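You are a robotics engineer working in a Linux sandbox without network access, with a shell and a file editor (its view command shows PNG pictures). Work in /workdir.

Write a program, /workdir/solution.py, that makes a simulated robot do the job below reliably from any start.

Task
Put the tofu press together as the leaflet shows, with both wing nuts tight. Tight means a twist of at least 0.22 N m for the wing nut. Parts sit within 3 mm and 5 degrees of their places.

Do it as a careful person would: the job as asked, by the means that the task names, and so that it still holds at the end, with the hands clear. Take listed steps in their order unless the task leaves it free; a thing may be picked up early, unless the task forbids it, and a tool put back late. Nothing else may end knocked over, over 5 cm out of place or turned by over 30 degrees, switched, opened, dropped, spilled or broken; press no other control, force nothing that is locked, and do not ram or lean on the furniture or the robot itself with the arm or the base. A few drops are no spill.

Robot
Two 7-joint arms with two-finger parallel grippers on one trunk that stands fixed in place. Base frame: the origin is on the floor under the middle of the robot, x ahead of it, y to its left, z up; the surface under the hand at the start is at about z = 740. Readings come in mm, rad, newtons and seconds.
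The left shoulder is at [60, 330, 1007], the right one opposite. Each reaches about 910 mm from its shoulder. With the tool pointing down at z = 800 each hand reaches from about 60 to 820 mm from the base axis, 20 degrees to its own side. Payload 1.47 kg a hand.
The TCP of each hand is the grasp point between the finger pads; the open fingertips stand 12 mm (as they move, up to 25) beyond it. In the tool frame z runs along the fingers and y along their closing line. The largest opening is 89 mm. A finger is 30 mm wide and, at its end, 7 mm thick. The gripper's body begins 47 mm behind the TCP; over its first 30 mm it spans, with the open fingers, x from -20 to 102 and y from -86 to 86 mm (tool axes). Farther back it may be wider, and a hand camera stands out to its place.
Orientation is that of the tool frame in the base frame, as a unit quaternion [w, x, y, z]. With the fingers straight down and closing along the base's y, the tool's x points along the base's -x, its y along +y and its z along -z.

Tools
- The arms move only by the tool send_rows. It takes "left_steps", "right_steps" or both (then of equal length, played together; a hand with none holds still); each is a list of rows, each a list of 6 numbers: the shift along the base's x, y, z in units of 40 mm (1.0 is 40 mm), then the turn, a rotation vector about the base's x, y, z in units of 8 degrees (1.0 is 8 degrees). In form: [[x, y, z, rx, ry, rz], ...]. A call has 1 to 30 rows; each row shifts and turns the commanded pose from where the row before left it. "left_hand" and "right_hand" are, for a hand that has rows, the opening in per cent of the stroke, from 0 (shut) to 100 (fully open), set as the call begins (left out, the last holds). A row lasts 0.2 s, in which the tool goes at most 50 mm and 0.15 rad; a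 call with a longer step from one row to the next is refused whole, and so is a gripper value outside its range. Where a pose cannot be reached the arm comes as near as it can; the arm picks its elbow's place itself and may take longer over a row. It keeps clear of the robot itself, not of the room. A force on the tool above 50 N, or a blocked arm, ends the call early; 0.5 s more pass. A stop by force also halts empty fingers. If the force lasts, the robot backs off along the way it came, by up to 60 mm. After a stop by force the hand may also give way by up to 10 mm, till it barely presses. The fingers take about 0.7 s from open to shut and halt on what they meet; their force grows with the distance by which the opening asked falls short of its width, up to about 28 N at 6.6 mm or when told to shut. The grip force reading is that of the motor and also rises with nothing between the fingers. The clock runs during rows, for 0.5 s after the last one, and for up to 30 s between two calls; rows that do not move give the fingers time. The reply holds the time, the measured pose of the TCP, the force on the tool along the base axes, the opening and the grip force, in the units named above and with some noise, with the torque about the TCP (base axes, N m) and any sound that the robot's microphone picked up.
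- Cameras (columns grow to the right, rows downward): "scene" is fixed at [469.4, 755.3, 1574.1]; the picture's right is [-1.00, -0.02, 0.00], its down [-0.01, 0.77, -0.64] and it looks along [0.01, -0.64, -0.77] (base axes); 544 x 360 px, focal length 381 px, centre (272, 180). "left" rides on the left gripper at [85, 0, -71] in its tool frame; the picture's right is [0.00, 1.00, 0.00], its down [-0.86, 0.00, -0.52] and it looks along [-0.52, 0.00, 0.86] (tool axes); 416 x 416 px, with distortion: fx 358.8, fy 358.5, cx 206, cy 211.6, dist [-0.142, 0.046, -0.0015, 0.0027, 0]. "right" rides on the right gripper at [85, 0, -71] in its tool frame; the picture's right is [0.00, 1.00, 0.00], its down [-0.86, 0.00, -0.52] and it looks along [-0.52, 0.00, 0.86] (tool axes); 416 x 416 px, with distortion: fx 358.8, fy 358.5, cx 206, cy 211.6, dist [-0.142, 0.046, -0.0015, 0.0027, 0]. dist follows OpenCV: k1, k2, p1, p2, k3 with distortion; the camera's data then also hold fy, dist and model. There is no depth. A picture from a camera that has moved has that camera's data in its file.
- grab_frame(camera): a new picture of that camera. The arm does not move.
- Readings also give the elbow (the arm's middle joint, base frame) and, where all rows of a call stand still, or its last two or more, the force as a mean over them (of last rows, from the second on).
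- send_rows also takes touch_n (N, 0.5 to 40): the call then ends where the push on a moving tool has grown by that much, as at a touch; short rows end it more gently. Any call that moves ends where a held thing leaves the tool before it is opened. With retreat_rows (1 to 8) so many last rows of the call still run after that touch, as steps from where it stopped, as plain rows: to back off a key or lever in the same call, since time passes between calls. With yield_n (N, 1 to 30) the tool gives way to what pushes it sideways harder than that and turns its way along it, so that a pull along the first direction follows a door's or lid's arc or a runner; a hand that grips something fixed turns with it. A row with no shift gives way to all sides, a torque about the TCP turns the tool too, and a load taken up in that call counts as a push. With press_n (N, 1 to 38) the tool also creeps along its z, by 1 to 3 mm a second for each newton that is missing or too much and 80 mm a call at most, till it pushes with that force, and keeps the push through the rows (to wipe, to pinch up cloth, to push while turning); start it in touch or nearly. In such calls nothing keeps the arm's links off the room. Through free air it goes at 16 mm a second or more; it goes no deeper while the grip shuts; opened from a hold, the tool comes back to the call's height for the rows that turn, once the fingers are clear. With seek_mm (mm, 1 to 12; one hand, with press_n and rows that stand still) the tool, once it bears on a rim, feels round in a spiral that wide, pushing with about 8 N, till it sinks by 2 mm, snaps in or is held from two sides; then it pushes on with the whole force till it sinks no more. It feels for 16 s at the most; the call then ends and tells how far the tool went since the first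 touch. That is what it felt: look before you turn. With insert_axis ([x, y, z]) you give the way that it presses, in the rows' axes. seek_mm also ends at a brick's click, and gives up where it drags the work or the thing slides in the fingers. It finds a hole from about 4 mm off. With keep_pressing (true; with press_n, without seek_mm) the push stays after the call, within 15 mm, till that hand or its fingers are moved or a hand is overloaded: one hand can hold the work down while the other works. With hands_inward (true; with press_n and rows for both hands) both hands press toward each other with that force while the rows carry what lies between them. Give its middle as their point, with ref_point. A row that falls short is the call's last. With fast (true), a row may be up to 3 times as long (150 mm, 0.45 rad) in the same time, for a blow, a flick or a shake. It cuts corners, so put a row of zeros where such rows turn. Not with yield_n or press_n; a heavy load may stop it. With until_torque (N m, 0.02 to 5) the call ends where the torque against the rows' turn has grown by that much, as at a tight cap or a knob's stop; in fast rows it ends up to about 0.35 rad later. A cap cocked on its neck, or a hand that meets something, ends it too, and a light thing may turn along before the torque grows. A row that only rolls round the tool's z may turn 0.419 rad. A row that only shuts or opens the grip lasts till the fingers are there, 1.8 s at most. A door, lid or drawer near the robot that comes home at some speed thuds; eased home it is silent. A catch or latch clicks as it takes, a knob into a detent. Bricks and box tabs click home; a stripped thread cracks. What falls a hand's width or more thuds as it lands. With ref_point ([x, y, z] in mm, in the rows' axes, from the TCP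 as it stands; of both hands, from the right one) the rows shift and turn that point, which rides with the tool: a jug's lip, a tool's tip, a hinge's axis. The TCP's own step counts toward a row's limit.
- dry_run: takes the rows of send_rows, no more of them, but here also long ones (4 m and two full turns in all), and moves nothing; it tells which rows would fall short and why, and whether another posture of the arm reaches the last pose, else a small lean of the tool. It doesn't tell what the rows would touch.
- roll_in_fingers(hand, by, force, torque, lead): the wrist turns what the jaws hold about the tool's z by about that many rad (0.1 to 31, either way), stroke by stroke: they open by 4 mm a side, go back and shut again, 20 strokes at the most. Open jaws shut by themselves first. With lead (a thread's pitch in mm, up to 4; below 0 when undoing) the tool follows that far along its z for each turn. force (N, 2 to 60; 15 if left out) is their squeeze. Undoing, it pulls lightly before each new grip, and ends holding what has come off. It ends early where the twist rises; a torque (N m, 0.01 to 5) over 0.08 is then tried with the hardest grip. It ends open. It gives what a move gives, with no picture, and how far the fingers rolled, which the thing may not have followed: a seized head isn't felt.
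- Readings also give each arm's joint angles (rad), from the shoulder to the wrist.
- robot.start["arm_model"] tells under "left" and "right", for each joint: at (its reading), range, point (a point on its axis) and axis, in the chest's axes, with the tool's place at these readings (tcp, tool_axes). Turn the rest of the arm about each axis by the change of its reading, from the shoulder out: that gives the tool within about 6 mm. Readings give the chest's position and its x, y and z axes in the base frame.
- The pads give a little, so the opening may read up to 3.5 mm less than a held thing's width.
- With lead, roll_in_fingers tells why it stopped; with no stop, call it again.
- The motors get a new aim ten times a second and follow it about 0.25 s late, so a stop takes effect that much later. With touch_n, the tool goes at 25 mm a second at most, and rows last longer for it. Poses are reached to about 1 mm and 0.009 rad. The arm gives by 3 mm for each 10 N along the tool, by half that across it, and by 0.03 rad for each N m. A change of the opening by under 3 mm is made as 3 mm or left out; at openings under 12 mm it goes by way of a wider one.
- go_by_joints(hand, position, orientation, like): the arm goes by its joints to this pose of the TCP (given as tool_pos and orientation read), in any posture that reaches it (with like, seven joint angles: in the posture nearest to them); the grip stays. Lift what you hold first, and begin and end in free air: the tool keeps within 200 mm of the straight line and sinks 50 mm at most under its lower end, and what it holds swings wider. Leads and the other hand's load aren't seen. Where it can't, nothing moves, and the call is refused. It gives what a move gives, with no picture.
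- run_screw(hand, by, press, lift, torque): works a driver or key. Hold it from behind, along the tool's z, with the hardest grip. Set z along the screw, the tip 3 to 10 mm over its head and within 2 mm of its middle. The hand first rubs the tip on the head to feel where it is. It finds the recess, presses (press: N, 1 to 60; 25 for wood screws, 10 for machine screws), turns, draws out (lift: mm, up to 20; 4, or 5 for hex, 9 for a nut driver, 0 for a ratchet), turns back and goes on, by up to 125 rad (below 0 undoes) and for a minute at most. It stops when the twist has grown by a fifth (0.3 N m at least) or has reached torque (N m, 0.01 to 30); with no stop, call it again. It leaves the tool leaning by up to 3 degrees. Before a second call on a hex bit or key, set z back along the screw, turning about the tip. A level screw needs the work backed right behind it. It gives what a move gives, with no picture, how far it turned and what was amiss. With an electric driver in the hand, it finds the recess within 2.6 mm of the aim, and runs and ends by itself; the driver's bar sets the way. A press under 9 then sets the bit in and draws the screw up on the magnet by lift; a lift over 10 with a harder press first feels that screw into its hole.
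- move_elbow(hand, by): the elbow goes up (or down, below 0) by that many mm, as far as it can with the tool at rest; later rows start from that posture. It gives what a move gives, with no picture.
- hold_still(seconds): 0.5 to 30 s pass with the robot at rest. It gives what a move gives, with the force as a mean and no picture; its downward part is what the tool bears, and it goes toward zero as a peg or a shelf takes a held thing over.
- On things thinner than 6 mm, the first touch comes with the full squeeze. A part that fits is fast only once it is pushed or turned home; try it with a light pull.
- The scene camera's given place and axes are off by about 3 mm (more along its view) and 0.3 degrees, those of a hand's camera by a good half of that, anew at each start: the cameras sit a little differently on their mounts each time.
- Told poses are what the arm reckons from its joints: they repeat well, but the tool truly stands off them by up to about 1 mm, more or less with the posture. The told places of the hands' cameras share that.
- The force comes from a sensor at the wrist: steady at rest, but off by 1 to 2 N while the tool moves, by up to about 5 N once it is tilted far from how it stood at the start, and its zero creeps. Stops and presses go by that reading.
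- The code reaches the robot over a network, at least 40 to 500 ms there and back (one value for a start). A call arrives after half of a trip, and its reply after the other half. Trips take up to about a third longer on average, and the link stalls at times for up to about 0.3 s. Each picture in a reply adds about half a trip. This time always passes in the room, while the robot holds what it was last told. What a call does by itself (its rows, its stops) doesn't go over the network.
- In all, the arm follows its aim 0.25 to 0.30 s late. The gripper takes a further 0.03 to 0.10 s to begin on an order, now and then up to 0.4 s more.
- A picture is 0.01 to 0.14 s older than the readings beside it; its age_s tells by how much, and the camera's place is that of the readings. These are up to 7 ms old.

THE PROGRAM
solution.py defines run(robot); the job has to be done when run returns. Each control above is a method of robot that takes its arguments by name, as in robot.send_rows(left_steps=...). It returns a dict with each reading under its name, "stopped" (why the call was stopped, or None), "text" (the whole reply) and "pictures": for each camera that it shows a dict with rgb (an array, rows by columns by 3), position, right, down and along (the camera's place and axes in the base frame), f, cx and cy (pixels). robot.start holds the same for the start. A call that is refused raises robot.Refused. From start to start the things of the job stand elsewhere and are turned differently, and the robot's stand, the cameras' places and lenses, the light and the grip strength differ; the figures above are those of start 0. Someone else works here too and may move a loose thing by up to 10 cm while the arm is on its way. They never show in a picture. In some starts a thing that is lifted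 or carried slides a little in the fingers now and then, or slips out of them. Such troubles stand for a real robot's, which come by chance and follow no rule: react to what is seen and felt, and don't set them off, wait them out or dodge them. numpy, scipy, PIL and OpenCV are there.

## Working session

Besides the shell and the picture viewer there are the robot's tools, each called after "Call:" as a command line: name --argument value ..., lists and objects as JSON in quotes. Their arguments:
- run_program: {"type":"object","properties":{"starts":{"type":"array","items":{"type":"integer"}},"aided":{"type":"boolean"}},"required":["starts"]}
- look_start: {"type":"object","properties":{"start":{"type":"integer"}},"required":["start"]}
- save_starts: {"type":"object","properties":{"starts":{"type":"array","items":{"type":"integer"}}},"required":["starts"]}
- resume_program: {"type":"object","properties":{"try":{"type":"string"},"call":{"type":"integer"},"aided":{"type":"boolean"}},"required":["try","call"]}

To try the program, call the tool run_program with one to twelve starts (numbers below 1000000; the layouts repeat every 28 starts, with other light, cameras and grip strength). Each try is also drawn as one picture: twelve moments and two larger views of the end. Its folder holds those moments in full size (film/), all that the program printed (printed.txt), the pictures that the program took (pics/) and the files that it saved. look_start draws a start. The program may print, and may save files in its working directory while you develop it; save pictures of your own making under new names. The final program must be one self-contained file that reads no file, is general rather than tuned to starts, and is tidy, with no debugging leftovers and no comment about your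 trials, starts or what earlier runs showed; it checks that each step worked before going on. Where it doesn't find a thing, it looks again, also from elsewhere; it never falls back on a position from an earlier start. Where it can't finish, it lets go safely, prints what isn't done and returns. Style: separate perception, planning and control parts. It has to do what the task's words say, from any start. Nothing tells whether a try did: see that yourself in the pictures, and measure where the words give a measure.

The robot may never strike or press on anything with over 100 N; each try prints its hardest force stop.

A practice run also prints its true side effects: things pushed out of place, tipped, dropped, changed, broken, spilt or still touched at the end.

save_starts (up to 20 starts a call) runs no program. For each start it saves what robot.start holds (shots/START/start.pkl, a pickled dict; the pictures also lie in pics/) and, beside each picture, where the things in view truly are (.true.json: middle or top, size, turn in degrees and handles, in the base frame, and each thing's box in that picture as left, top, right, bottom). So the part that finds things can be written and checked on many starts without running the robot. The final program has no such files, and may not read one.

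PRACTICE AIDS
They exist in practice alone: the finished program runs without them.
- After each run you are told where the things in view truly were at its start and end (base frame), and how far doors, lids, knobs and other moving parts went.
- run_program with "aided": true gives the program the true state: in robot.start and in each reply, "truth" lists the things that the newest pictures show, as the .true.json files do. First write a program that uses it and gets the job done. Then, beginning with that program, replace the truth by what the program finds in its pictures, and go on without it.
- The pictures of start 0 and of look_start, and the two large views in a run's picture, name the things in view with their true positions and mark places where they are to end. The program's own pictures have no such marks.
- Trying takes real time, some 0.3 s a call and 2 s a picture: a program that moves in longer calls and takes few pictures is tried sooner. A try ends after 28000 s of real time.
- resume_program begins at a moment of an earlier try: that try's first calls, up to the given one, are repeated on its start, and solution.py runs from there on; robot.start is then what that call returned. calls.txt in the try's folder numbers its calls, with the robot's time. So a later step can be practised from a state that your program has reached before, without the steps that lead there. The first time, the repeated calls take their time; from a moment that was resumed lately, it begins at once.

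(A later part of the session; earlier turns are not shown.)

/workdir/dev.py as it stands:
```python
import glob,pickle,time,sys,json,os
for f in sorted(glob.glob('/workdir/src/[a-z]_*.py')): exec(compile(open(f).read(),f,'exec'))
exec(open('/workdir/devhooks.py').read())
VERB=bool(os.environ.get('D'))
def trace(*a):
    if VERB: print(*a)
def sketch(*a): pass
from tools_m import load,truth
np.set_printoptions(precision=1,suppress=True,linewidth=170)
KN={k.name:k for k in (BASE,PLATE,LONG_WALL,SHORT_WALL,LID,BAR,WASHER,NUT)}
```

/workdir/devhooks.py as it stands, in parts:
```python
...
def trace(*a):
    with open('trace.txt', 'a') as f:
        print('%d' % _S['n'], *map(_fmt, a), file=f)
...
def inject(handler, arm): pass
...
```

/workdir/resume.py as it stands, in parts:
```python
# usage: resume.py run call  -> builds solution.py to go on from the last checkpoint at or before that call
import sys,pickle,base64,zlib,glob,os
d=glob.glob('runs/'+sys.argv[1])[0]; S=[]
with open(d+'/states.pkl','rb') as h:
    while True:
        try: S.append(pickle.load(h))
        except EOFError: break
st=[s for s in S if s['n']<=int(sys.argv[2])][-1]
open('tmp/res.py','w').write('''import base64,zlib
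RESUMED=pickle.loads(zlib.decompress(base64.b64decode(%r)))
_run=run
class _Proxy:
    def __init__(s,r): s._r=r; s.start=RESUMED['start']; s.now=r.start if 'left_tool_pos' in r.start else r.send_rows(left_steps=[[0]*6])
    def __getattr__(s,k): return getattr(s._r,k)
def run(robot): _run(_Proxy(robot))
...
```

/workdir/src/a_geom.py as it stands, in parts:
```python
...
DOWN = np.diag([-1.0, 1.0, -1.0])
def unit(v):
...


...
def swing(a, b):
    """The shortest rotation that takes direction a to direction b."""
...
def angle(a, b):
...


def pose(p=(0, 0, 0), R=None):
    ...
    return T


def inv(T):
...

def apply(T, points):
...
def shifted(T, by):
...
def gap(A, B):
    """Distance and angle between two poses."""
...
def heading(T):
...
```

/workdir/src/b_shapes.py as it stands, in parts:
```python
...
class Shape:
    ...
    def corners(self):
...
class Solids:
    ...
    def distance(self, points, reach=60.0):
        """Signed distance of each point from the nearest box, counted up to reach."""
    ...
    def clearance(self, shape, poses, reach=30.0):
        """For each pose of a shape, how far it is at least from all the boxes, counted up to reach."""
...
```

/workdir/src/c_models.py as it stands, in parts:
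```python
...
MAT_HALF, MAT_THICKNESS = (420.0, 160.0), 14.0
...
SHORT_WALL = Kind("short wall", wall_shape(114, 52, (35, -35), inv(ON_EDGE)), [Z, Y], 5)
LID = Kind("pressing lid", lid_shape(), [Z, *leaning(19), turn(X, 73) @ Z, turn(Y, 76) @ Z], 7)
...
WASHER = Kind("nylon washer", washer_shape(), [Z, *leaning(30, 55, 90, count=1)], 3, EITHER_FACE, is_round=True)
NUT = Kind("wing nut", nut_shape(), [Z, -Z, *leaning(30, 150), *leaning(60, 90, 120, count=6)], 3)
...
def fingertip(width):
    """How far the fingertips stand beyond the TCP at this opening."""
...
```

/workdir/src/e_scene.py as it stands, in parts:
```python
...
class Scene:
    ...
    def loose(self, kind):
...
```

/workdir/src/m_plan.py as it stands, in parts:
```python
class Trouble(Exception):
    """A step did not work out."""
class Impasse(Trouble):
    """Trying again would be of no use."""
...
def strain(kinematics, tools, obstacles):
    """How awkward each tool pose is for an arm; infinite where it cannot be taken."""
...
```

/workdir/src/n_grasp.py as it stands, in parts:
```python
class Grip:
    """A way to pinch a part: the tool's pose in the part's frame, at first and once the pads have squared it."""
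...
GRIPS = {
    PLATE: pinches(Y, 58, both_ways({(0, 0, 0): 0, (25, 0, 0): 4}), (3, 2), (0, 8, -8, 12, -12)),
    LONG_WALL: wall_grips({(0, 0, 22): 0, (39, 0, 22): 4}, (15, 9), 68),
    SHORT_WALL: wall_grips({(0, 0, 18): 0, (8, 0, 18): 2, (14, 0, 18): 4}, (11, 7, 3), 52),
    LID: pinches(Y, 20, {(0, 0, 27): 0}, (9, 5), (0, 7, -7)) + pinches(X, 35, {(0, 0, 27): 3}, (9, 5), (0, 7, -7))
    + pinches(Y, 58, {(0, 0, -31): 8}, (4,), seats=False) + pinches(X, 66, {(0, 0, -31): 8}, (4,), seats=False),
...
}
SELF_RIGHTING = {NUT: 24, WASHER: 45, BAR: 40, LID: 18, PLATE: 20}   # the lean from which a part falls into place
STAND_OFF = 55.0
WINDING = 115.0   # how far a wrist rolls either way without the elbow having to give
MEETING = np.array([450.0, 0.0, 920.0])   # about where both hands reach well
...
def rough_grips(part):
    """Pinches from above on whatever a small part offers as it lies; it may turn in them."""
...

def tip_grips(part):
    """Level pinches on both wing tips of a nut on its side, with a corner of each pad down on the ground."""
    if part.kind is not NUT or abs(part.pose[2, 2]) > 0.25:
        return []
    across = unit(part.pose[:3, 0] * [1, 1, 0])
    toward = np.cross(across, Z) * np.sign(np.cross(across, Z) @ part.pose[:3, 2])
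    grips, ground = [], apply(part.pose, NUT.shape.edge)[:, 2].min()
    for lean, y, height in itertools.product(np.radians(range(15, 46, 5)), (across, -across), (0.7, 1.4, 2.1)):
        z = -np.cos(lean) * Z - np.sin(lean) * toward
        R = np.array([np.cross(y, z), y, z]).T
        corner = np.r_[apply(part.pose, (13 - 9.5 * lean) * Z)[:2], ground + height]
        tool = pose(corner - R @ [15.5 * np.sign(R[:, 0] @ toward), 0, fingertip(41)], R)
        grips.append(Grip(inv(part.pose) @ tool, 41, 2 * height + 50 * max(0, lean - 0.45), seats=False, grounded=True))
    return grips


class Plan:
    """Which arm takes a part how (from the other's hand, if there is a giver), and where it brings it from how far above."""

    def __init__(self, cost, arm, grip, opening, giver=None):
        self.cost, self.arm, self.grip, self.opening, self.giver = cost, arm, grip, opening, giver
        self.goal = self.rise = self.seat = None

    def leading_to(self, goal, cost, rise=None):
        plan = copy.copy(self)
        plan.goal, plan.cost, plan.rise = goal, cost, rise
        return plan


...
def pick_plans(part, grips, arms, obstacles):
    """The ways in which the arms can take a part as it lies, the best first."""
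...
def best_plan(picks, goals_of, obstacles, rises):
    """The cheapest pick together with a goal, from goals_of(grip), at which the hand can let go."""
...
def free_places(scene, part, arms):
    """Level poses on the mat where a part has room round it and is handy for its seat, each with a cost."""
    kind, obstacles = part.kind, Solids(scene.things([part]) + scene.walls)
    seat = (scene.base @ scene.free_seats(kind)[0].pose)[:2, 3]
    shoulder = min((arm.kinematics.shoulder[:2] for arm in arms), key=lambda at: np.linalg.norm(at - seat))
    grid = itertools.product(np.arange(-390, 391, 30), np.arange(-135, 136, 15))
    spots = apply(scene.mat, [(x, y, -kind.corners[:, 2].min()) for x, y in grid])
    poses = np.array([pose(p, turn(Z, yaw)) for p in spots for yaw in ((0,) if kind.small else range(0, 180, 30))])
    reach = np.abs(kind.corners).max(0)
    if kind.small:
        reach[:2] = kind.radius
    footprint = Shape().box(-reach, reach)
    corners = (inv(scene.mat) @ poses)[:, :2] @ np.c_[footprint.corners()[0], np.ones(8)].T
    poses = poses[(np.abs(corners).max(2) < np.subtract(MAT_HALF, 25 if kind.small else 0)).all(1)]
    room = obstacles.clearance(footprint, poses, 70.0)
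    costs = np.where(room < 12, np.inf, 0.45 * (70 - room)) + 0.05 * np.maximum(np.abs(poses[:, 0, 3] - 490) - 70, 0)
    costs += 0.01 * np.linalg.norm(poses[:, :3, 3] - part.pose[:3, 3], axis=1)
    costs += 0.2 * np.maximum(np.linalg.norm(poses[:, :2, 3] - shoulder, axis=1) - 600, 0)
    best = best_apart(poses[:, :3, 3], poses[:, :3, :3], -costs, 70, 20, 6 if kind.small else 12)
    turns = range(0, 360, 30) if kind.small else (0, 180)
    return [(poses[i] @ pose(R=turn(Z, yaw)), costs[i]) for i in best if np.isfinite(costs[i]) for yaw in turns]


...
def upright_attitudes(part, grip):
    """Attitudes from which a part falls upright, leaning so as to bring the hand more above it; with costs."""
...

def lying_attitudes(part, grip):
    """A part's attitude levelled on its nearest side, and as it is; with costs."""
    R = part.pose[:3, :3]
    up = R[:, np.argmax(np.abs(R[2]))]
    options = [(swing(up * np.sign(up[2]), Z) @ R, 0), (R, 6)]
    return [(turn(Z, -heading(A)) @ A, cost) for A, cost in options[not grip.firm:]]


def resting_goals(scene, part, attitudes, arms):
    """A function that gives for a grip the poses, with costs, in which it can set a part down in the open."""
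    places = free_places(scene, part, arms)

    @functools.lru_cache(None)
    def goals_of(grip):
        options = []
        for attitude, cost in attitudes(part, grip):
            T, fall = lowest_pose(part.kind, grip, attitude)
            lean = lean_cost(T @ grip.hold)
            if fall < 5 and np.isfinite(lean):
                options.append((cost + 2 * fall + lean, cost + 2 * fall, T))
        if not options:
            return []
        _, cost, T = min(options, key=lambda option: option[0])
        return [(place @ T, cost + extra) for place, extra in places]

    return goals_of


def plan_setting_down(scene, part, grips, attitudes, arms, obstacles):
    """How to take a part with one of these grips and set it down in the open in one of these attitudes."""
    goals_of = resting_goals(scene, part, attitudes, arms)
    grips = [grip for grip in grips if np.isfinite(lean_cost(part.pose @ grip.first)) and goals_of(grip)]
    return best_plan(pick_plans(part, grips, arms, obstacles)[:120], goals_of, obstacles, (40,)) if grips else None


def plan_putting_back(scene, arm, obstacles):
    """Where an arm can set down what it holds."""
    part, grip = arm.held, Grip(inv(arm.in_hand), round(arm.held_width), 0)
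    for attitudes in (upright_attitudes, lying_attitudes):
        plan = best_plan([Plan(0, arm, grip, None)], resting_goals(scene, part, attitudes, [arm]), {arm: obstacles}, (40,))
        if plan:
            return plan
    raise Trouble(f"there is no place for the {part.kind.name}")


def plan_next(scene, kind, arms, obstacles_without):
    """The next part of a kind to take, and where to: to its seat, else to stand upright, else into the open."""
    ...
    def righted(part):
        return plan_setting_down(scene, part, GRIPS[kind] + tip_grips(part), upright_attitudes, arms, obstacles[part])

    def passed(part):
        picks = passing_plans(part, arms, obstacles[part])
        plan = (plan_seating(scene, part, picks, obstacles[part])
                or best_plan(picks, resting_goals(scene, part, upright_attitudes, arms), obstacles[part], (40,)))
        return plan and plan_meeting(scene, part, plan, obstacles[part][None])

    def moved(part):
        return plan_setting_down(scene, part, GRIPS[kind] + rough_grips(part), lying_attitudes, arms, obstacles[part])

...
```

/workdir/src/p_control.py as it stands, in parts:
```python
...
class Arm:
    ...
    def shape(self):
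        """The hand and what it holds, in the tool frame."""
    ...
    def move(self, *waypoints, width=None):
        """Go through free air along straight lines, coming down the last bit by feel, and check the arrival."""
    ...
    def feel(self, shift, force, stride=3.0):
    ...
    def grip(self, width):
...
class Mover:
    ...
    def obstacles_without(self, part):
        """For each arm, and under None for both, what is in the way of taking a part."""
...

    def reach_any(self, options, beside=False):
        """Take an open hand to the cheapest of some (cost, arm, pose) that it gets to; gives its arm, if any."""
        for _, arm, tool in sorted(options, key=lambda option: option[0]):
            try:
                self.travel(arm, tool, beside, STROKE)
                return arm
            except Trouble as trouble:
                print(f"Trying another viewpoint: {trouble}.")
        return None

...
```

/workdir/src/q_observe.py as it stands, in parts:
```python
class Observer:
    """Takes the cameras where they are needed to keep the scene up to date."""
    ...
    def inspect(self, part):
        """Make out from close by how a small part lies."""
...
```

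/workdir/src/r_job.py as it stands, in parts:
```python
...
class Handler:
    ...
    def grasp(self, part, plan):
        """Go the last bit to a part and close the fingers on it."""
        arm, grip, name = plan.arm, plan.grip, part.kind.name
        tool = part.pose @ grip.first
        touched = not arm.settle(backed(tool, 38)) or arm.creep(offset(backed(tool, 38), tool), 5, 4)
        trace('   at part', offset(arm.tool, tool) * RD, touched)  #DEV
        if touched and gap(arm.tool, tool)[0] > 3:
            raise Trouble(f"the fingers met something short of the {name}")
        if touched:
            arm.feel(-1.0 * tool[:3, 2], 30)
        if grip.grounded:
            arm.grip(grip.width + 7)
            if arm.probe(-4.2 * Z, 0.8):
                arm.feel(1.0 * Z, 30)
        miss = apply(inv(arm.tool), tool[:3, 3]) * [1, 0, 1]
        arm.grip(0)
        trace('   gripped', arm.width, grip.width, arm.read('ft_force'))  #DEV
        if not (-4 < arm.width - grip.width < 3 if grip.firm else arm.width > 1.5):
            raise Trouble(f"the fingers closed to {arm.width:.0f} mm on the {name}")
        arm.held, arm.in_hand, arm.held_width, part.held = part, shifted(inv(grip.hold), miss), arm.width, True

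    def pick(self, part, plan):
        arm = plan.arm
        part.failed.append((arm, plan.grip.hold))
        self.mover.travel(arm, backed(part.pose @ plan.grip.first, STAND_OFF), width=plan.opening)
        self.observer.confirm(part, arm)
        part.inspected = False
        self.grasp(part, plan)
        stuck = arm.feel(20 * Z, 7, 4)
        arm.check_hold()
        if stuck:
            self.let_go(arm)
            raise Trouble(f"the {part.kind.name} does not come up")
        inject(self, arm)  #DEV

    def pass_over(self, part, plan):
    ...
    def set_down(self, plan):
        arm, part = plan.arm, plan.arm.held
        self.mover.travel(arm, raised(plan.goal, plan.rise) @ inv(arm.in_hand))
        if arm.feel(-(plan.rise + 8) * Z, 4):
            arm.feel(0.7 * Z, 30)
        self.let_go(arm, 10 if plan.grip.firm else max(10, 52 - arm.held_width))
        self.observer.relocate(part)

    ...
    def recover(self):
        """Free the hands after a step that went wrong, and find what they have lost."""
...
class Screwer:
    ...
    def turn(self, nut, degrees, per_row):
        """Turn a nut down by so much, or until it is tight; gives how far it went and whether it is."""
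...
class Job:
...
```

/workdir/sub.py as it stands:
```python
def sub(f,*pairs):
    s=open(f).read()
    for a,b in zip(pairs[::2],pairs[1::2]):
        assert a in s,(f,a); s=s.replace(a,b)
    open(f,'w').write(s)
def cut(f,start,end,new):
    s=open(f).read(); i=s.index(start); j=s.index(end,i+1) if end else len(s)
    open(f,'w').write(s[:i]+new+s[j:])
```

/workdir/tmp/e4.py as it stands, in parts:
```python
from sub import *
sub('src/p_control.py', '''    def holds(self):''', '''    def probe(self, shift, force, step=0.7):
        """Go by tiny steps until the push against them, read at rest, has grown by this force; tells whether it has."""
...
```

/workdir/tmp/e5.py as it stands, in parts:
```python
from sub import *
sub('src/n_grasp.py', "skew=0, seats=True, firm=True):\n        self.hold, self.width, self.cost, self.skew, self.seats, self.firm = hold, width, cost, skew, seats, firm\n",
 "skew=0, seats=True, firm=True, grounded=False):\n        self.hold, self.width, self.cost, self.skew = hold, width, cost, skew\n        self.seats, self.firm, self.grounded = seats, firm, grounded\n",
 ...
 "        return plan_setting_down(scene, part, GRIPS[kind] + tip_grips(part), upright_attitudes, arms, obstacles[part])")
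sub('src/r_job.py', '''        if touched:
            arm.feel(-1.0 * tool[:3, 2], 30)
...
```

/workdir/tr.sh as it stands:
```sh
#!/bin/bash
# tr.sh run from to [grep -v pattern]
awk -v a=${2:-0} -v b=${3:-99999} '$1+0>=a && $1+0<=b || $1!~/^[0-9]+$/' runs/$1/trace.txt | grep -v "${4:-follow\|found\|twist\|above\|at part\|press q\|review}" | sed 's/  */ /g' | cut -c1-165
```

```bash
cd /workdir && python - <<'EOF'
from sub import *
f='src/n_grasp.py'
cut(f,'def tip_grips(part):','class Plan:','''def tip_grips(part):
    """Pinches from above on both wing tips of a nut on its side, with the fingertips down on the ground."""
    if part.kind is not NUT or abs(part.pose[2, 2]) > 0.55 or abs(part.pose[2, 0]) > 0.4:
        return []
    across, grips = unit(part.pose[:3, 0] * [1, 1, 0.1]), []
    tips, ground = apply(part.pose, 7 * Z)[:2], apply(part.pose, NUT.shape.edge)[:, 2].min()
    for y, lean, side, height in itertools.product((across, -across), (0, 5, -5), (0, 4, -4, 8, -8), (1.2, 2.0, 2.8)):
        z = turn(y, lean) @ unit(np.cross(y, np.cross(y, Z)))
        R = np.array([np.cross(y, z), y, z]).T
        tool = pose(np.r_[tips, ground + height + 0.27 * abs(lean)] - R @ [side, 0, fingertip(41)], R)
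        grips.append(Grip(inv(part.pose) @ tool, 41, height + 0.5 * abs(side) + 2 * abs(lean), seats=False, grounded=True))
    return grips


def grips_for(part):
    """The firm grips on a part as it lies; on a nut whose wings are near the ground, not the shallow ones."""
    tips = tip_grips(part)
    return tips + [grip for grip in GRIPS[part.kind] if not (tips and grip.width > 40)]


''')
sub(f,'{NUT: 24,','{NUT: 30,')
sub(f,'GRIPS[kind] + tip_grips(part), upright_attitudes','grips_for(part), upright_attitudes')
sub(f,'GRIPS[kind] + rough_grips(part), lying_attitudes','grips_for(part) + rough_grips(part), any_attitudes')
sub(f,'''    for attitudes in (upright_attitudes, lying_attitudes):
        plan = best_plan([Plan(0, arm, grip, None)], resting_goals(scene, part, attitudes, [arm]), {arm: obstacles}, (40,))
        if plan:
            return plan
    raise Trouble(f"there is no place for the {part.kind.name}")
''','''    goals_of = resting_goals(scene, part, any_attitudes, [arm])
    plan = best_plan([Plan(0, arm, grip, None)], goals_of, {arm: obstacles}, SET_DOWN_RISES)
    if not plan:
        raise Trouble(f"there is no place for the {part.kind.name}")
    return plan
''')
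cut(f,'def lying_attitudes(part, grip):','def resting_goals','''def any_attitudes(part, grip):
    """Attitudes in which to leave a part, with costs: upright, else on a side, else as it is."""
    R = part.pose[:3, :3]
    up = R[:, np.argmax(np.abs(R[2]))]
    sides = [turn(X, 85), turn(X, -85)] if part.kind is NUT else [swing(up * np.sign(up[2]), Z) @ R]
    lying = [(A, 25) for A in sides] + [(R, 45)]
    return list(upright_attitudes(part, grip)) + [(turn(Z, -heading(A)) @ A, cost) for A, cost in lying]


''')
sub(f,'''        return [(place @ T, cost + extra) for place, extra in places]
''','''        wings_to_robot = [part.kind is NUT and (place @ T)[0, 2] < -0.55 for place, _ in places]
        return [(place @ T, cost + extra + 10 * awkward) for (place, extra), awkward in zip(places, wings_to_robot)]
''')
sub(f,'goals_of, obstacles, (40,)) if grips','goals_of, obstacles, SET_DOWN_RISES) if grips')
sub(f,'obstacles[part], (40,)))','obstacles[part],\n                             SET_DOWN_RISES))')
sub(f,'STAND_OFF = 55.0\n','STAND_OFF, SET_DOWN_RISES = 55.0, (26,)\n')
cut(f,'''    corners = (inv(scene.mat) @ poses)''','''    costs += 0.2 * np.maximum(np.linalg.norm(poses[:, :2, 3] - shoulder''','''    corners = (inv(scene.mat) @ poses)[:, :2] @ np.c_[footprint.corners()[0], np.ones(8)].T
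    border = (MAT_HALF - np.abs(corners).max(2)).min(1)
    poses, border = poses[border > 0], border[border > 0]
    room = obstacles.clearance(footprint, poses, 70.0)
    costs = np.where(room < 12, np.inf, 0.45 * (70 - room)) + 0.05 * np.maximum(np.abs(poses[:, 0, 3] - 490) - 70, 0)
    costs += (0.06 if kind.small else 0.01) * np.linalg.norm(poses[:, :3, 3] - part.pose[:3, 3], axis=1)
    if kind.small:
        low_way = np.linspace(part.pose[:3, 3], poses[:, :3, 3], 12) + 60 * Z
        costs += 0.3 * np.maximum(70 - border, 0) + 15 * (obstacles.distance(low_way).min(0) < 30)
''')
sub('src/p_control.py','''    def reach_any(self''','''    def draw_in(self, arm):
        """Bring a part that was lifted near the border well over the mat, as far as the way is free."""
        mat, obstacles = self.scene.mat, self.obstacles(arm, beside=True)
        at, inner = apply(inv(mat), (arm.tool @ arm.in_hand)[:3, 3])[:2], np.subtract(MAT_HALF, 90)
        inward = mat[:3, :2] @ (np.clip(at, -inner, inner) - at)
        tools = np.array([shifted(arm.tool, share * inward) for share in np.linspace(0.1, 1, 10)])
        free = (obstacles.clearance(arm.shape(), tools) > 5) & np.isfinite(strain(arm.kinematics, tools, obstacles))
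        count = np.argmin(np.r_[free, False])
        if 0.1 * count * np.linalg.norm(inward) > 15:
            arm.move(tools[count - 1])

    def reach_any(self''')
f='src/r_job.py'
sub(f,'''        stuck = arm.feel(20 * Z, 7, 4)
''','''        below_mat = self.scene.mat[2, 3] - apply(part.pose, part.kind.corners)[:, 2].min()
        stuck = arm.feel((20 + max(below_mat, 0)) * Z, 7, 4)
''','''        inject(self, arm)  #DEV
''','''        if part.kind.radius < 60:
            self.mover.draw_in(arm)
        inject(self, arm)  #DEV
''','''                arm.feel(1.0 * Z, 30)
        miss''','''                arm.feel(0.5 * Z, 30)
        miss''','''        if arm.feel(-(plan.rise + 8) * Z, 4):
''','''        if arm.feel(-(plan.rise + (-1 if part.kind.small else 4)) * Z, 4):
''')
EOF
python -c "
from dev import *
print(LID.radius, SHORT_WALL.radius)"; PYTHONPATH=$PYTHONPATH:/workdir python tmp/d2.py
```

```text
57.436921923097515 62.849025449882674
A True   down wing nut [480. 250. 761.] 90 l cost 64 w 41  lean 2 60 skew 0 goal [561. 249. 766.] 30 rise 26 0.8s
A True   down wing nut [480. 250. 761.] 90 l cost 64 w 41  lean 2 60 skew 0 goal [561. 249. 766.] 30 rise 26 0.9s
A True   down wing nut [480. 250. 761.] 90 l cost 68 w 41  lean 2 60 skew 0 goal [561. 249. 766.] 30 rise 26 0.6s
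A True   down wing nut [ 560. -330.  761.] 90 r cost 98 w 41  lean 2 60 skew 0 goal [ 545. -261.  766.] 30 rise 26 0.8s
A True   down wing nut [ 400. -300.  761.] 90 l cost 99 w 41  lean 2 60 skew 0 goal [ 365. -290.  766.] 30 rise 26 0.5s
B True   down wing nut [480. 250. 760.] 117 l cost 60 w 41  lean 0 32 skew 0 goal [561. 249. 761.] 85 rise 26 2.5s
B True   down wing nut [480. 250. 760.] 117 l cost 61 w 41  lean 0 32 skew 0 goal [561. 249. 761.] 85 rise 26 2.3s
B True   down wing nut [480. 250. 760.] 117 l cost 60 w 41  lean 0 32 skew 0 goal [561. 249. 761.] 85 rise 26 2.3s
B True   down wing nut [ 560. -330.  760.] 117 r cost 98 w 41  lean 0 32 skew 0 goal [ 545. -261.  761.] 85 rise 26 2.5s
B True   down wing nut [ 400. -300.  760.] 117 r cost 82 w 41  lean 0 32 skew 0 goal [ 365. -170.  761.] 85 rise 26 2.5s
C False   down wing nut [480. 250. 764.] 180 l cost 72 w 15.5  lean 0 0 skew 0 goal [486. 250. 763.] 180 rise 26 3.4s
C False   down wing nut [480. 250. 764.] 180 l cost 72 w 15.5  lean 0 0 skew 0 goal [486. 250. 763.] 180 rise 26 3.4s
C False   down wing nut [480. 250. 764.] 180 l cost 72 w 15.5  lean 0 0 skew 0 goal [486. 250. 763.] 180 rise 26 3.4s
C False   down wing nut [ 560. -330.  764.] 180 r cost 102 w 15.5  lean 0 0 skew 0 goal [ 365. -170.  763.] 180 rise 26 3.1s
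C False   down wing nut [ 400. -300.  764.] 180 r cost 94 w 15.5  lean 0 0 skew 0 goal [ 365. -170.  763.] 180 rise 26 3.3s
```

```bash
cd /workdir && python - <<'EOF'
from sub import *
f='src/n_grasp.py'
sub(f,'''    return best_plan(pick_plans(part, grips, arms, obstacles)[:120], goals_of, obstacles, SET_DOWN_RISES) if grips else None
''','''    picks = sorted(pick_plans(part, grips, arms, obstacles) if grips else [],
                   key=lambda pick: pick.cost + min(cost for _, cost in goals_of(pick.grip)))
    return best_plan(picks[:120], goals_of, obstacles, SET_DOWN_RISES)
''','+ [(R, 45)]','+ [(R, 55)]',
'''    room = obstacles.clearance(footprint, poses, 70.0)
    costs = np.where(room < 12, np.inf, 0.45 * (70 - room)) + 0.05 * np.maximum(np.abs(poses[:, 0, 3] - 490) - 70, 0)
''','''    low, high = (obstacles.clearance(footprint, pose(height * Z) @ poses, 70.0) for height in (0, 70))
    room = np.minimum(low + 30 * kind.small, high)
    costs = np.where(low < 12, np.inf, 0.45 * (70 - room)) + 0.05 * np.maximum(np.abs(poses[:, 0, 3] - 490) - 70, 0)
''','0.3 * np.maximum(70 - border, 0)','0.6 * np.maximum(60 - border, 0)','6 if kind.small else 12','8 if kind.small else 12')
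EOF
PYTHONPATH=$PYTHONPATH:/workdir python tmp/d2.py; (timeout 500 python t_stress.py 021_start7 370 NUT 2 14 near > tmp/s1.txt 2>&1 &); timeout 500 python t_stress.py 021_start7 370 NUT 1 16 edge > tmp/s2.txt 2>&1; cat tmp/s1.txt tmp/s2.txt | cut -c1-150
```

```text
A True   down wing nut [480. 250. 761.] 90 l cost 51 w 41  lean 2 60 skew 0 goal [486. 250. 766.] 30 rise 26 0.8s
A True   down wing nut [480. 250. 761.] 90 l cost 51 w 41  lean 2 60 skew 0 goal [486. 250. 766.] 30 rise 26 1.0s
A True   down wing nut [480. 250. 761.] 90 l cost 55 w 41  lean 2 60 skew 0 goal [486. 250. 766.] 30 rise 26 0.8s
A True   down wing nut [ 560. -330.  761.] 90 r cost 93 w 41  lean 2 60 skew 0 goal [ 545. -291.  766.] 30 rise 26 0.9s
A True   down wing nut [ 400. -300.  761.] 90 l cost 90 w 41  lean 2 60 skew 0 goal [ 425. -260.  766.] 30 rise 26 0.6s
B True   down wing nut [480. 250. 760.] 117 l cost 46 w 41  lean 0 32 skew 0 goal [486. 250. 761.] 85 rise 26 2.8s
B True   down wing nut [480. 250. 760.] 117 l cost 51 w 41  lean 0 32 skew 0 goal [561. 249. 761.] 85 rise 26 2.7s
B True   down wing nut [480. 250. 760.] 117 l cost 46 w 41  lean 0 32 skew 0 goal [486. 250. 761.] 85 rise 26 2.7s
B True   down wing nut [ 560. -330.  760.] 117 r cost 90 w 41  lean 0 32 skew 0 goal [ 545. -291.  761.] 85 rise 26 2.8s
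B True   down wing nut [ 400. -300.  760.] 117 r cost 74 w 41  lean 0 32 skew 0 goal [ 425. -260.  761.] 85 rise 26 2.6s
C False   down wing nut [480. 250. 764.] 180 l cost 68 w 15.5  lean 0 0 skew 0 goal [486. 250. 763.] 180 rise 26 3.4s
C False   down wing nut [480. 250. 764.] 180 l cost 68 w 15.5  lean 0 0 skew 0 goal [486. 250. 763.] 180 rise 26 3.4s
C False   down wing nut [480. 250. 764.] 180 l cost 68 w 15.5  lean 0 0 skew 0 goal [486. 250. 763.] 180 rise 26 3.5s
C False   down wing nut [ 560. -330.  764.] 180 r cost 102 w 15.5  lean 0 0 skew 0 goal [ 425. -260.  763.] 180 rise 26 3.3s
C False   down wing nut [ 400. -300.  764.] 180 r cost 95 w 15.5  lean 0 0 skew 0 goal [ 425. -260.  763.] 180 rise 26 3.5s
0 [98. 83.  9.]   down wing nut [418.  48. 762.] 135 l cost 115 w 42.0 rough lean 0 0 skew 0 goal [426. 250. 762.] 135 rise 26 3.0s
1 [118.  79.  16.]   down wing nut [422.  68. 769.] 84 r cost 94 w 24.0 rough lean 20 27 skew 0 goal [426. 250. 762.] 85 rise 26 3.1s
2 [-318.  -93.    8.]   down wing nut [ 593. -369.  760.] 90 r cost 99 w 41  lean 1 60 skew 0 goal [591. 249. 766.] 30 rise 26 0.7s
3 [-178.  -45.    8.]   down wing nut [ 545. -228.  760.] 90 r cost 86 w 22  lean 9 5 skew 0 goal [ 425. -260.  761.] 85 rise 26 2.2s
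4 [70. 83. 11.]   down wing nut [418.  19. 764.] 0 l cost 72 w 42.0 rough lean 0 0 skew 0 goal [426. 250. 764.] 0 rise 26 3.3s
5 [223. -79.   8.]   down wing nut [580. 172. 760.] 90 l cost 65 w 18.0 rough lean 0 10 skew 0 goal [561. 249. 761.] 85 rise 26 2.6s
6 [259.  70.  11.]   seat wing nut [432. 209. 764.] 1 l cost 23 w 15.5  lean 1 0 skew 0 goal [501.  74. 894.] 0 rise 54 0.1s
7 [231. -95.   8.]   down wing nut [596. 180. 761.] 89 l cost 62 w 22  lean 3 16 skew 0 goal [561. 249. 762.] 85 rise 26 2.7s
8 [176. -17.   8.]   down wing nut [518. 126. 760.] 90 l cost 76 w 26.0 rough lean 20 30 skew 0 goal [546. 249. 761.] 85 rise 26 2.5s
9 [198. -77.  11.]   seat wing nut [578. 147. 764.] 0 l cost 6 w 15.5  lean 0 0 skew 0 goal [501.  74. 894.] 0 rise 54 0.1s
10 [ 222. -158.    4.]   down wing nut [659. 171. 757.] 147 l cost 89 w 20.0 rough lean 0 0 skew 0 goal [561. 249. 771.] 147 rise 26 3.2s
11 [215. -30.  11.]   down wing nut [531. 164. 764.] 180 l cost 78 w 42  lean 0 0 skew 0 goal [546. 249. 764.] 180 rise 26 3.5s
12 [-76.  81.  13.]   down wing nut [ 420. -126.  766.] 52 l cost 99 w 36.0 rough lean 0 22 skew 0 goal [546. 249. 770.] 30 rise 26 3.5s
13 [218. -19.   8.]   down wing nut [520. 168. 760.] 90 r cost 85 w 41  lean 5 55 skew 0 goal [546. 249. 769.] 30 rise 26 0.4s
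0 [ 373. -174.   -7.]   down wing nut [675. 322. 746.] 117 l cost 102 w 42.0 rough lean 0 0 skew 0 goal [561. 249. 759.] 117 rise 26 2.2s
1 [-413.  139.    8.]   down wing nut [ 361. -463.  760.] 90 r cost 84 w 42  lean 33 40 skew 0 goal [426. 250. 766.] 30 rise 26 1.4s
2 [ 129. -173.   -6.]   down wing nut [674.  78. 746.] 90 l cost 78 w 42.0 rough lean 0 11 skew 0 goal [561. 249. 762.] 85 rise 26 2.1s
3 [ 409. -169.   -3.]   down wing nut [671. 358. 750.] 165 l cost 87 w 42.0 rough lean 0 0 skew 0 goal [561. 249. 763.] 165 rise 26 3.0s
4 [-356.  166.   -3.]   down wing nut [ 333. -406.  750.] 156 r cost 141 w 38.0 rough lean 0 0 skew 0 goal [ 425. -260.  763.] 156 rise 26 2.9s
5 [-192. -156.    8.]   down wing nut [ 656. -243.  760.] 90 r cost 97 w 30.0 rough lean 0 60 skew 0 goal [561. 249. 766.] 30 rise 26 2.4s
6 [ 193. -175.   -5.]   down wing nut [676. 142. 748.] 83 l cost 76 w 14.0 rough lean 0 22 skew 0 goal [561. 249. 761.] 85 rise 26 2.4s
7 [414. 169.  -3.]   down wing nut [332. 364. 750.] 71 l cost 76 w 34.0 rough lean 20 26 skew 0 goal [426. 250. 771.] 30 rise 26 3.3s
8 [-202. -190.   -6.]   down wing nut [ 690. -253.  746.] 90 r cost 87 w 41  lean 5 55 skew 0 goal [561. 249. 766.] 30 rise 26 0.3s
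9 [427. -17.  -3.]   down wing nut [519. 377. 750.] 71 l cost 68 w 28.0 rough lean 0 41 skew 0 goal [546. 249. 766.] 30 rise 26 3.3s
10 [431. 119.  -6.]   down wing nut [383. 381. 746.] 90 l cost 65 w 41  lean 1 60 skew 0 goal [426. 250. 766.] 30 rise 26 0.7s
11 [ 235. -163.    4.]   down wing nut [664. 184. 757.] 144 l cost 88 w 20.0 rough lean 0 0 skew 0 goal [561. 249. 771.] 144 rise 26 3.2s
12 [ 426. -120.   -3.]   down wing nut [622. 375. 750.] 69 l cost 85 w 20.0 rough lean 20 14 skew 0 goal [561. 249. 761.] 85 rise 26 3.0s
13 [  47. -169.    0.]   down wing nut [670.  -4. 753.] 128 r cost 100 w 34.0 rough lean 0 48 skew 0 goal [561. 249. 762.] 85 rise 26 2.8s
14 [260. 179.  -5.]   down wing nut [322. 210. 748.] 84 l cost 69 w 14.0 rough lean 20 40 skew 0 goal [426. 250. 761.] 85 rise 26 2.2s
15 [-417.  -86.    8.]   down wing nut [ 586. -468.  760.] 90 r cost 89 w 41  lean 1 10 skew 0 goal [ 425. -260.  763.] 85 rise 26 2.7s
```

```bash
cd /workdir && python - <<'EOF'
from sub import *
f='src/n_grasp.py'
sub(f,'''    shoulder = min((arm.kinematics.shoulder[:2] for arm in arms), key=lambda at: np.linalg.norm(at - seat))
''','',
'''    costs += 0.2 * np.maximum(np.linalg.norm(poses[:, :2, 3] - shoulder, axis=1) - 600, 0)
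''','''    costs += np.min([sum(0.2 * np.maximum(np.linalg.norm(spot - arm.kinematics.shoulder[:2], axis=-1) - 600, 0)
                         for spot in (poses[:, :2, 3], seat)) for arm in arms], 0)
''','''    sides = [turn(X, 85), turn(X, -85)] if part.kind is NUT else [swing(up * np.sign(up[2]), Z) @ R]
    lying = [(A, 25) for A in sides] + [(R, 45)]
'''.replace('45','55'),'''    lying = [(swing(up * np.sign(up[2]), Z) @ R, 25), (R, 55)]
    if part.kind is NUT:
        lying[:1] = [(turn(X, k * tilt), cost) for k in (-1, 1) for tilt, cost in ((85, 25), (135, 38))]
''')
EOF
PYTHONPATH=$PYTHONPATH:/workdir python tmp/d2.py; cat tmp/x_wall.py
```

```text
A True   down wing nut [480. 250. 761.] 90 l cost 51 w 41  lean 2 60 skew 0 goal [486. 250. 766.] 30 rise 26 0.8s
A True   down wing nut [480. 250. 761.] 90 l cost 51 w 41  lean 2 60 skew 0 goal [486. 250. 766.] 30 rise 26 1.0s
A True   down wing nut [480. 250. 761.] 90 l cost 55 w 41  lean 2 60 skew 0 goal [486. 250. 766.] 30 rise 26 0.8s
A True   down wing nut [ 560. -330.  761.] 90 r cost 53 w 41  lean 2 60 skew 0 goal [ 560. -321.  766.] 30 rise 26 0.8s
A True   down wing nut [ 400. -300.  761.] 90 l cost 60 w 41  lean 5 55 skew 0 goal [ 545. -291.  766.] 30 rise 26 0.5s
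B True   down wing nut [480. 250. 760.] 117 l cost 46 w 41  lean 0 32 skew 0 goal [486. 250. 761.] 85 rise 26 3.2s
B True   down wing nut [480. 250. 760.] 117 l cost 51 w 41  lean 0 32 skew 0 goal [561. 249. 761.] 85 rise 26 3.1s
B True   down wing nut [480. 250. 760.] 117 l cost 46 w 41  lean 0 32 skew 0 goal [486. 250. 761.] 85 rise 26 3.0s
B True   down wing nut [ 560. -330.  760.] 117 r cost 50 w 41  lean 0 32 skew 0 goal [ 560. -321.  761.] 85 rise 26 2.9s
B True   down wing nut [ 400. -300.  760.] 117 r cost 52 w 41  lean 0 32 skew 0 goal [ 425. -290.  761.] 85 rise 26 3.0s
C False   down wing nut [480. 250. 764.] 180 l cost 68 w 15.5  lean 0 0 skew 0 goal [486. 250. 763.] 180 rise 26 4.4s
C False   down wing nut [480. 250. 764.] 180 l cost 68 w 15.5  lean 0 0 skew 0 goal [486. 250. 763.] 180 rise 26 4.3s
C False   down wing nut [480. 250. 764.] 180 l cost 68 w 15.5  lean 0 0 skew 0 goal [486. 250. 763.] 180 rise 26 4.5s
C False   down wing nut [ 560. -330.  764.] 180 r cost 67 w 15.5  lean 0 0 skew 0 goal [ 560. -321.  763.] 180 rise 26 4.2s
C False   down wing nut [ 400. -300.  764.] 180 r cost 74 w 15.5  lean 0 0 skew 0 goal [ 425. -290.  763.] 180 rise 26 4.2s
def _seat(self, plan):
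    arm, ins = plan.arm, Insertion(plan, self.mover, self.observer)
    for k in range(2):
        trace('RESULT', ins.attempt(0), self.scene.base[:3, 3], heading(self.scene.base))
        self.withdraw(arm)
    _seat0(self, plan)
    if len(self.scene.seated(LONG_WALL)) == 2: raise SystemExit
_seat0 = Handler.seat
Handler.seat = _seat
_run2 = run
def run(robot):
    try: _run2(robot)
    except SystemExit: pass
```

```bash
cd /workdir && python - <<'EOF'
from sub import *
sub('src/n_grasp.py','(R, 55)]','(R, 75)]')
EOF
PYTHONPATH=$PYTHONPATH:/workdir python tmp/d2.py | tail -5
cat > tmp/x_nut.py <<'EOF'
def _do(self):
    sc, mv = self.scene, self.mover
    for w in sc.loose(WASHER): pass
    def right_one(part):
        for k in range(4):
            try:
                part = min(sc.loose(NUT), key=lambda p: gap(p.pose, part.pose)[0])
                if not part.inspected: self.observer.inspect(part)
                if part.pose[2, 2] > 0.97: trace('RESULT upright after', k); return part
                others = [p for p in sc.loose(NUT) if p is not part]
                loose0 = sc.loose; sc.loose = lambda kind: [p for p in loose0(kind) if p not in others]
                try: plan, _ = plan_next(sc, NUT, mv.arms, mv.obstacles_without)
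                finally: del sc.loose
                trace('NUT DOWN', plan.arm.side, 'cost', plan.cost, part.pose[:3, 3], 'tilt', angle(part.pose[:3, 2], Z), 'lean', angle((part.pose @ plan.grip.first)[:3, 2], -Z), angle((plan.goal @ plan.grip.hold)[:3, 2], -Z), 'w', plan.grip.width, plan.grip.grounded, 'to', plan.goal[:3, 3], angle(plan.goal[:3, 2], Z))
                self.handler.pick(part, plan); self.handler.set_down(plan); part.pose = plan.goal
            except Impasse: raise
            except Trouble as e:
                trace('TROUBLE', e); self.handler.recover()
        return min(sc.loose(NUT), key=lambda p: gap(p.pose, part.pose)[0])
    def lay(part):
        side = lambda part, grip: [(turn(X, 85), 0), (turn(X, -85), 0)]
        plan = plan_setting_down(sc, part, [g for g in GRIPS[NUT] if g.width > 40], side, mv.arms, mv.obstacles_without(part))
        trace('LAY', plan.arm.side, plan.goal[:3, 3])
        try: self.handler.pick(part, plan); self.handler.set_down(plan); part.pose = plan.goal
        except Impasse: raise
        except Trouble as e:
            trace('TROUBLE', e); self.handler.recover()
        return part
    part = right_one(min(sc.loose(NUT), key=lambda p: p.pose[2, 3]))
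    for n in range(3):
        if part.pose[2, 2] > 0.97: part = lay(part)
        part = right_one(part)
Job.do = _do
Observer.hunt = lambda self, kind: (_ for _ in ()).throw(Impasse('dev: no hunt'))
LIMIT = 1950
EOF
python resume.py 021_start7 370 tmp/x_nut.py
```

```text
C False   down wing nut [480. 250. 764.] 180 l cost 72 w 40.0 rough lean 20 25 skew 0 goal [486. 250. 762.] 135 rise 26 4.8s
C False   down wing nut [480. 250. 764.] 180 l cost 73 w 40.0 rough lean 20 25 skew 0 goal [486. 250. 762.] 135 rise 26 4.8s
C False   down wing nut [480. 250. 764.] 180 l cost 75 w 40.0 rough lean 20 25 skew 0 goal [486. 250. 761.] 135 rise 26 5.1s
C False   down wing nut [ 560. -330.  764.] 180 r cost 74 w 40.0 rough lean 20 25 skew 0 goal [ 560. -321.  761.] 135 rise 26 4.9s
C False   down wing nut [ 400. -300.  764.] 180 r cost 78 w 40.0 rough lean 20 25 skew 0 goal [ 545. -291.  762.] 135 rise 26 5.0s
2674 lines
resume 021_start7 call 370
```

Call:
resume_program --try "021_start7" --call 370

```text
start 7: the program ran to its end; ended at 1674 s after 357 calls; force stops 0; side effects: none; picture: runs/023_start7/film.png
truly, at the start (base frame, mm): drain plate middle [455.0, 245.0, 765.0], turned -90.0 degrees; long wall middle [545.0, 245.0, 788.0], turned -90.0 degrees; long wall middle [625.0, 245.0, 788.0], turned -90.0 degrees; short wall middle [475.0, -295.0, 780.0], turned -90.0 degrees; short wall middle [550.0, -295.0, 780.0], turned -90.0 degrees; short wall middle [625.0, -295.0, 780.0], turned -90.0 degrees; pressing lid middle [421.0, -273.0, 791.0], turned -96.0 degrees; pressing lid middle [390.0, -454.0, 791.0], turned 151.0 degrees; press bar middle [625.0, -50.0, 763.0], turned -90.0 degrees; nylon washer middle [328.0, -248.0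, 752.0], turned 99.0 degrees; nylon washer middle [667.0, -262.0, 752.0], turned -34.0 degrees; wing nut middle [322.0, -44.0, 747.0], turned -118.0 degrees; wing nut middle [405.0, -350.0, 765.0], turned -90.0 degrees; press base middle [500.0, -50.0, 823.0], turned -90.0 degrees; tofu press board middle [500.0, -50.0, 753.0], turned -90.0 degrees
truly, at the end (base frame, mm): drain plate middle [499.0, -60.0, 780.0], turned 89.0 degrees; long wall middle [464.0, -59.0, 802.0], turned 89.0 degrees; long wall middle [534.0, -60.0, 802.0], turned 89.0 degrees; short wall middle [499.0, -60.0, 810.0], turned 0.0 degrees; short wall middle [498.0, -137.0, 810.0], turned -1.0 degrees; short wall middle [500.0, 19.0, 810.0], turned 180.0 degrees; pressing lid middle [500.0, -21.0, 821.0], turned -90.0 degrees; press bar middle [500.0, -59.0, 867.0], turned -90.0 degrees; nylon washer middle [501.0, 65.0, 880.0], turned 59.0 degrees; wing nut middle [545.0, -447.0, 761.0], turned -64.0 degrees; wing nut middle [549.0, -352.0, 770.0], turned 28.0 degrees
Not done: a nylon washer is not in place; a wing nut is not in place; a wing nut is not in place; the wing nuts are not tight.
```

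```bash
cd /workdir && ./tr.sh 023_start7 370 800 "found\|above\|press q\|review\|twist\|push"
```

```text
378 inspect wing nut [322.1 -43.8 746.3] ((117 0.70 0.82) (117 0.70 0.83) (92 0.37 0.51) (57 0.30 0.40))
378 NUT DOWN right cost 72.0 [322.1 -43.8 746.3] tilt 117.2 lean 0.04 32.2 w 41 True to [544.9 -290.5 760.7] 85.0
381 confirm [-0.2 0.3 -0.8 -0.1 -0.4 0.0] q 0.72 p 0.73 n 178
383 at part [0.2 0.6 0.0 0.0 0.1 0.0] False
392 gripped 41.9 41 (-0.30 -0.90 4.9)
396 STOP stopped in row 7 (right hand): the held thing left the tool; the commanded pose is now the measured one
396 SOUND heard: thud
396 TROUBLE the wing nut has slipped out
404 guess wing nut [324.0 -43.0 746.0] q 0.05 p -0.93 n 565
410 guess wing nut [321.0 -43.0 746.0] q 0.08 p -0.81 n 128
417 inspect wing nut [404.2 -349.7 763.9] ((0 0.77 0.83) (0 0.78 0.83) (0 0.78 0.83) (0 0.78 0.83))
417 RESULT upright after 1
417 LAY right [544.8 -350.5 763.6]
420 confirm [-1.5 0.2 0.1 -0.1 -0.2 1.1] q 0.67 p 0.72 n 194
422 at part [-1.2 -0.4 -0.0 0.2 -0.1 0.1] False
423 gripped 41.9 42 (2.3 1.2 1.8)
426 STOP stopped in row 9 (right hand): the held thing left the tool; the commanded pose is now the measured one
426 TROUBLE the wing nut has slipped out
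434 guess wing nut [402.0 -350.0 764.0] q 0.03 p -0.91 n 574
441 inspect wing nut [455.4 -369.1 760.0] ((117 0.74 0.87) (117 0.74 0.87) (127 0.48 0.83) (117 0.74 0.87))
441 NUT DOWN right cost 48.9 [455.4 -369.1 760.0] tilt 117.2 lean 0.00 32.2 w 41 True to [544.8 -350.5 760.7] 85.0
444 confirm [-0.1 -0.2 -0.6 0.4 0.4 -0.4] q 0.73 p 0.74 n 177
447 at part [-0.1 -0.3 0.1 -0.1 0.1 -0.2] False
457 gripped 41.9 41 (-1.6 0.70 5.9)
460 TROUBLE the wing nut does not come up
468 inspect wing nut [455.8 -369.5 759.8] ((117 0.73 0.88) (117 0.73 0.88) (117 0.73 0.88) (123 0.60 0.88))
468 NUT DOWN right cost 56.2 [455.8 -369.5 759.8] tilt 117.4 lean 0.01 32.4 w 41 True to [544.8 -350.5 760.7] 85.0
470 confirm [0.1 0.5 -0.4 -1.3 -1.2 -1.1] q 0.74 p 0.77 n 167
472 at part [-0.0 -0.4 -0.1 -0.2 -0.2 -0.4] False
480 gripped 41.9 41 (-0.60 0.10 1.9)
492 guess wing nut [547.0 -353.0 768.0] q 0.34 p -0.15 n 542
499 inspect wing nut [550.2 -359.4 761.9] ((135 0.74 0.82) (135 0.75 0.82) (135 0.75 0.82) (96 0.38 0.53))
499 NUT DOWN right cost 59.1 [550.2 -359.4 761.9] tilt 135.1 lean 0.00 0.40 w 20.0 False to [544.8 -350.5 761.4] 135.0
501 confirm [-0.2 0.1 -0.2 -0.7 -0.1 -0.3] q 0.74 p 0.76 n 193
503 at part [0.1 -0.7 -5.3 -0.1 -0.1 -0.0] True
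503 TROUBLE the fingers met something short of the wing nut
512 inspect wing nut [550.2 -359.5 762.0] ((133 0.73 0.85) (133 0.73 0.85) (133 0.74 0.85) (99 0.35 0.62))
512 NUT DOWN right cost 62.9 [550.2 -359.5 762.0] tilt 133.0 lean 3.0 5.0 w 42 False to [544.8 -350.5 762.5] 135.0
514 confirm [0.0 0.2 -0.2 1.8 0.8 -0.6] q 0.76 p 0.68 n 194
516 at part [0.7 0.0 0.5 0.1 0.0 0.1] False
517 gripped 41.9 42 (0.30 -0.20 2.4)
529 guess wing nut [543.0 -350.0 770.0] q 0.28 p 0.11 n 524
536 inspect wing nut [546.1 -353.0 762.7] ((85 0.70 0.87) (85 0.71 0.87) (85 0.70 0.87) (85 0.71 0.87))
536 NUT DOWN right cost 48.4 [546.1 -353.0 762.7] tilt 85.0 lean 20.0 35.2 w 28.0 False to [544.8 -350.5 766.2] 30.0
539 confirm [0.2 -0.4 -0.2 -1.0 -0.1 -0.6] q 0.56 p 0.78 n 157
541 at part [-0.1 1.0 0.1 -0.1 0.2 0.3] False
542 gripped 12.7 28.0 (-4.8 -2.5 10.2)
554 guess wing nut [546.0 -351.0 784.0] q 0.13 p -0.53 n 552
561 inspect wing nut [557.0 -358.5 762.8] ((76 0.72 0.88) (76 0.72 0.88) (76 0.72 0.88) (76 0.72 0.88))
561 NUT DOWN right cost 46.4 [557.0 -358.5 762.8] tilt 76.2 lean 2.5 46.0 w 41 True to [559.8 -350.6 766.2] 30.0
564 confirm [-0.4 0.2 -0.1 0.3 -0.8 -0.0] q 0.74 p 0.78 n 197
566 at part [0.2 0.0 0.3 0.0 -0.3 0.0] False
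574 gripped 17.1 41 (-3.8 13.8 6.0)
574 TROUBLE the fingers closed to 17 mm on the wing nut
585 inspect wing nut [531.9 -358.2 763.8] ((80 0.12 -0.68) (0 0.77 0.84) (0 0.77 0.84) (95 0.25 0.34))
585 RESULT upright after 2
585 LAY right [544.8 -350.5 763.6]
588 confirm [-0.2 0.6 0.1 -0.1 -0.1 -0.5] q 0.66 p 0.75 n 190
590 at part [-0.5 1.1 -0.2 -0.0 -0.2 -0.1] False
591 gripped 41.9 42 (0.80 -1.3 2.2)
593 STOP stopped in row 10 (right hand): the held thing left the tool; the commanded pose is now the measured one
593 TROUBLE the wing nut has slipped out
603 guess wing nut [532.0 -357.0 764.0] q 0.11 p -0.76 n 601
610 inspect wing nut [555.5 -364.1 761.7] ((84 0.67 0.49) (84 0.67 0.49) (144 0.34 0.38) (161 0.33 0.35))
610 NUT DOWN right cost 50.1 [555.5 -364.1 761.7] tilt 84.3 lean 2.1 54.3 w 41 True to [559.8 -350.6 766.2] 30.0
612 confirm [-0.4 0.0 -0.5 0.0 0.5 0.3] q 0.73 p 0.79 n 197
614 at part [-0.1 0.5 0.2 0.3 -0.1 0.0] False
620 gripped 16.7 41 (1.4 10.6 6.8)
620 TROUBLE the fingers closed to 17 mm on the wing nut
631 inspect wing nut [544.2 -374.2 759.5] ((89 0.17 -0.39) (117 0.70 0.90) (117 0.70 0.90) (117 0.70 0.90))
631 NUT DOWN right cost 53.3 [544.2 -374.2 759.5] tilt 117.0 lean 0.02 32.0 w 41 True to [544.8 -350.5 760.7] 85.0
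633 confirm [0.2 0.0 -0.3 -1.0 -1.6 -0.7] q 0.70 p 0.78 n 165
635 at part [0.0 0.3 0.8 -0.2 0.1 -0.0] False
642 gripped 41.9 41 (2.6 0.90 1.5)
654 guess wing nut [548.0 -352.0 769.0] q 0.79 p 0.85 n 523
661 inspect wing nut [548.4 -352.0 769.8] ((104 0.75 0.87) (104 0.76 0.87) (97 0.42 0.55) (75 0.38 0.64))
661 NUT DOWN right cost 48.1 [548.4 -352.0 769.8] tilt 104.1 lean 0.36 19.3 w 41 True to [544.8 -350.5 760.7] 85.0
663 confirm [0.0 0.1 0.2 -2.6 -0.6 0.6] q 0.64 p 0.78 n 198
668 at part [0.3 0.4 -0.1 -0.0 -0.1 0.2] False
677 gripped 41.9 41 (0.10 -0.20 -0.60)
692 guess wing nut [548.0 -354.0 769.0] q 0.78 p 0.86 n 524
699 inspect wing nut [548.0 -352.4 768.7] ((103 0.69 0.48) (103 0.69 0.48) (72 0.41 0.48) (100 0.34 0.38))
699 NUT DOWN right cost 55.4 [548.0 -352.4 768.7] tilt 103.4 lean 0.37 18.7 w 41 True to [544.8 -350.5 761.2] 85.0
701 confirm [-0.1 -0.1 1.1 1.9 -0.7 1.0] q 0.72 p 0.78 n 183
703 at part [0.2 0.3 0.2 0.1 0.1 0.4] False
712 gripped 41.9 41 (0.00 0.10 -0.40)
724 guess wing nut [548.0 -352.0 769.0] q 0.75 p 0.52 n 614
```

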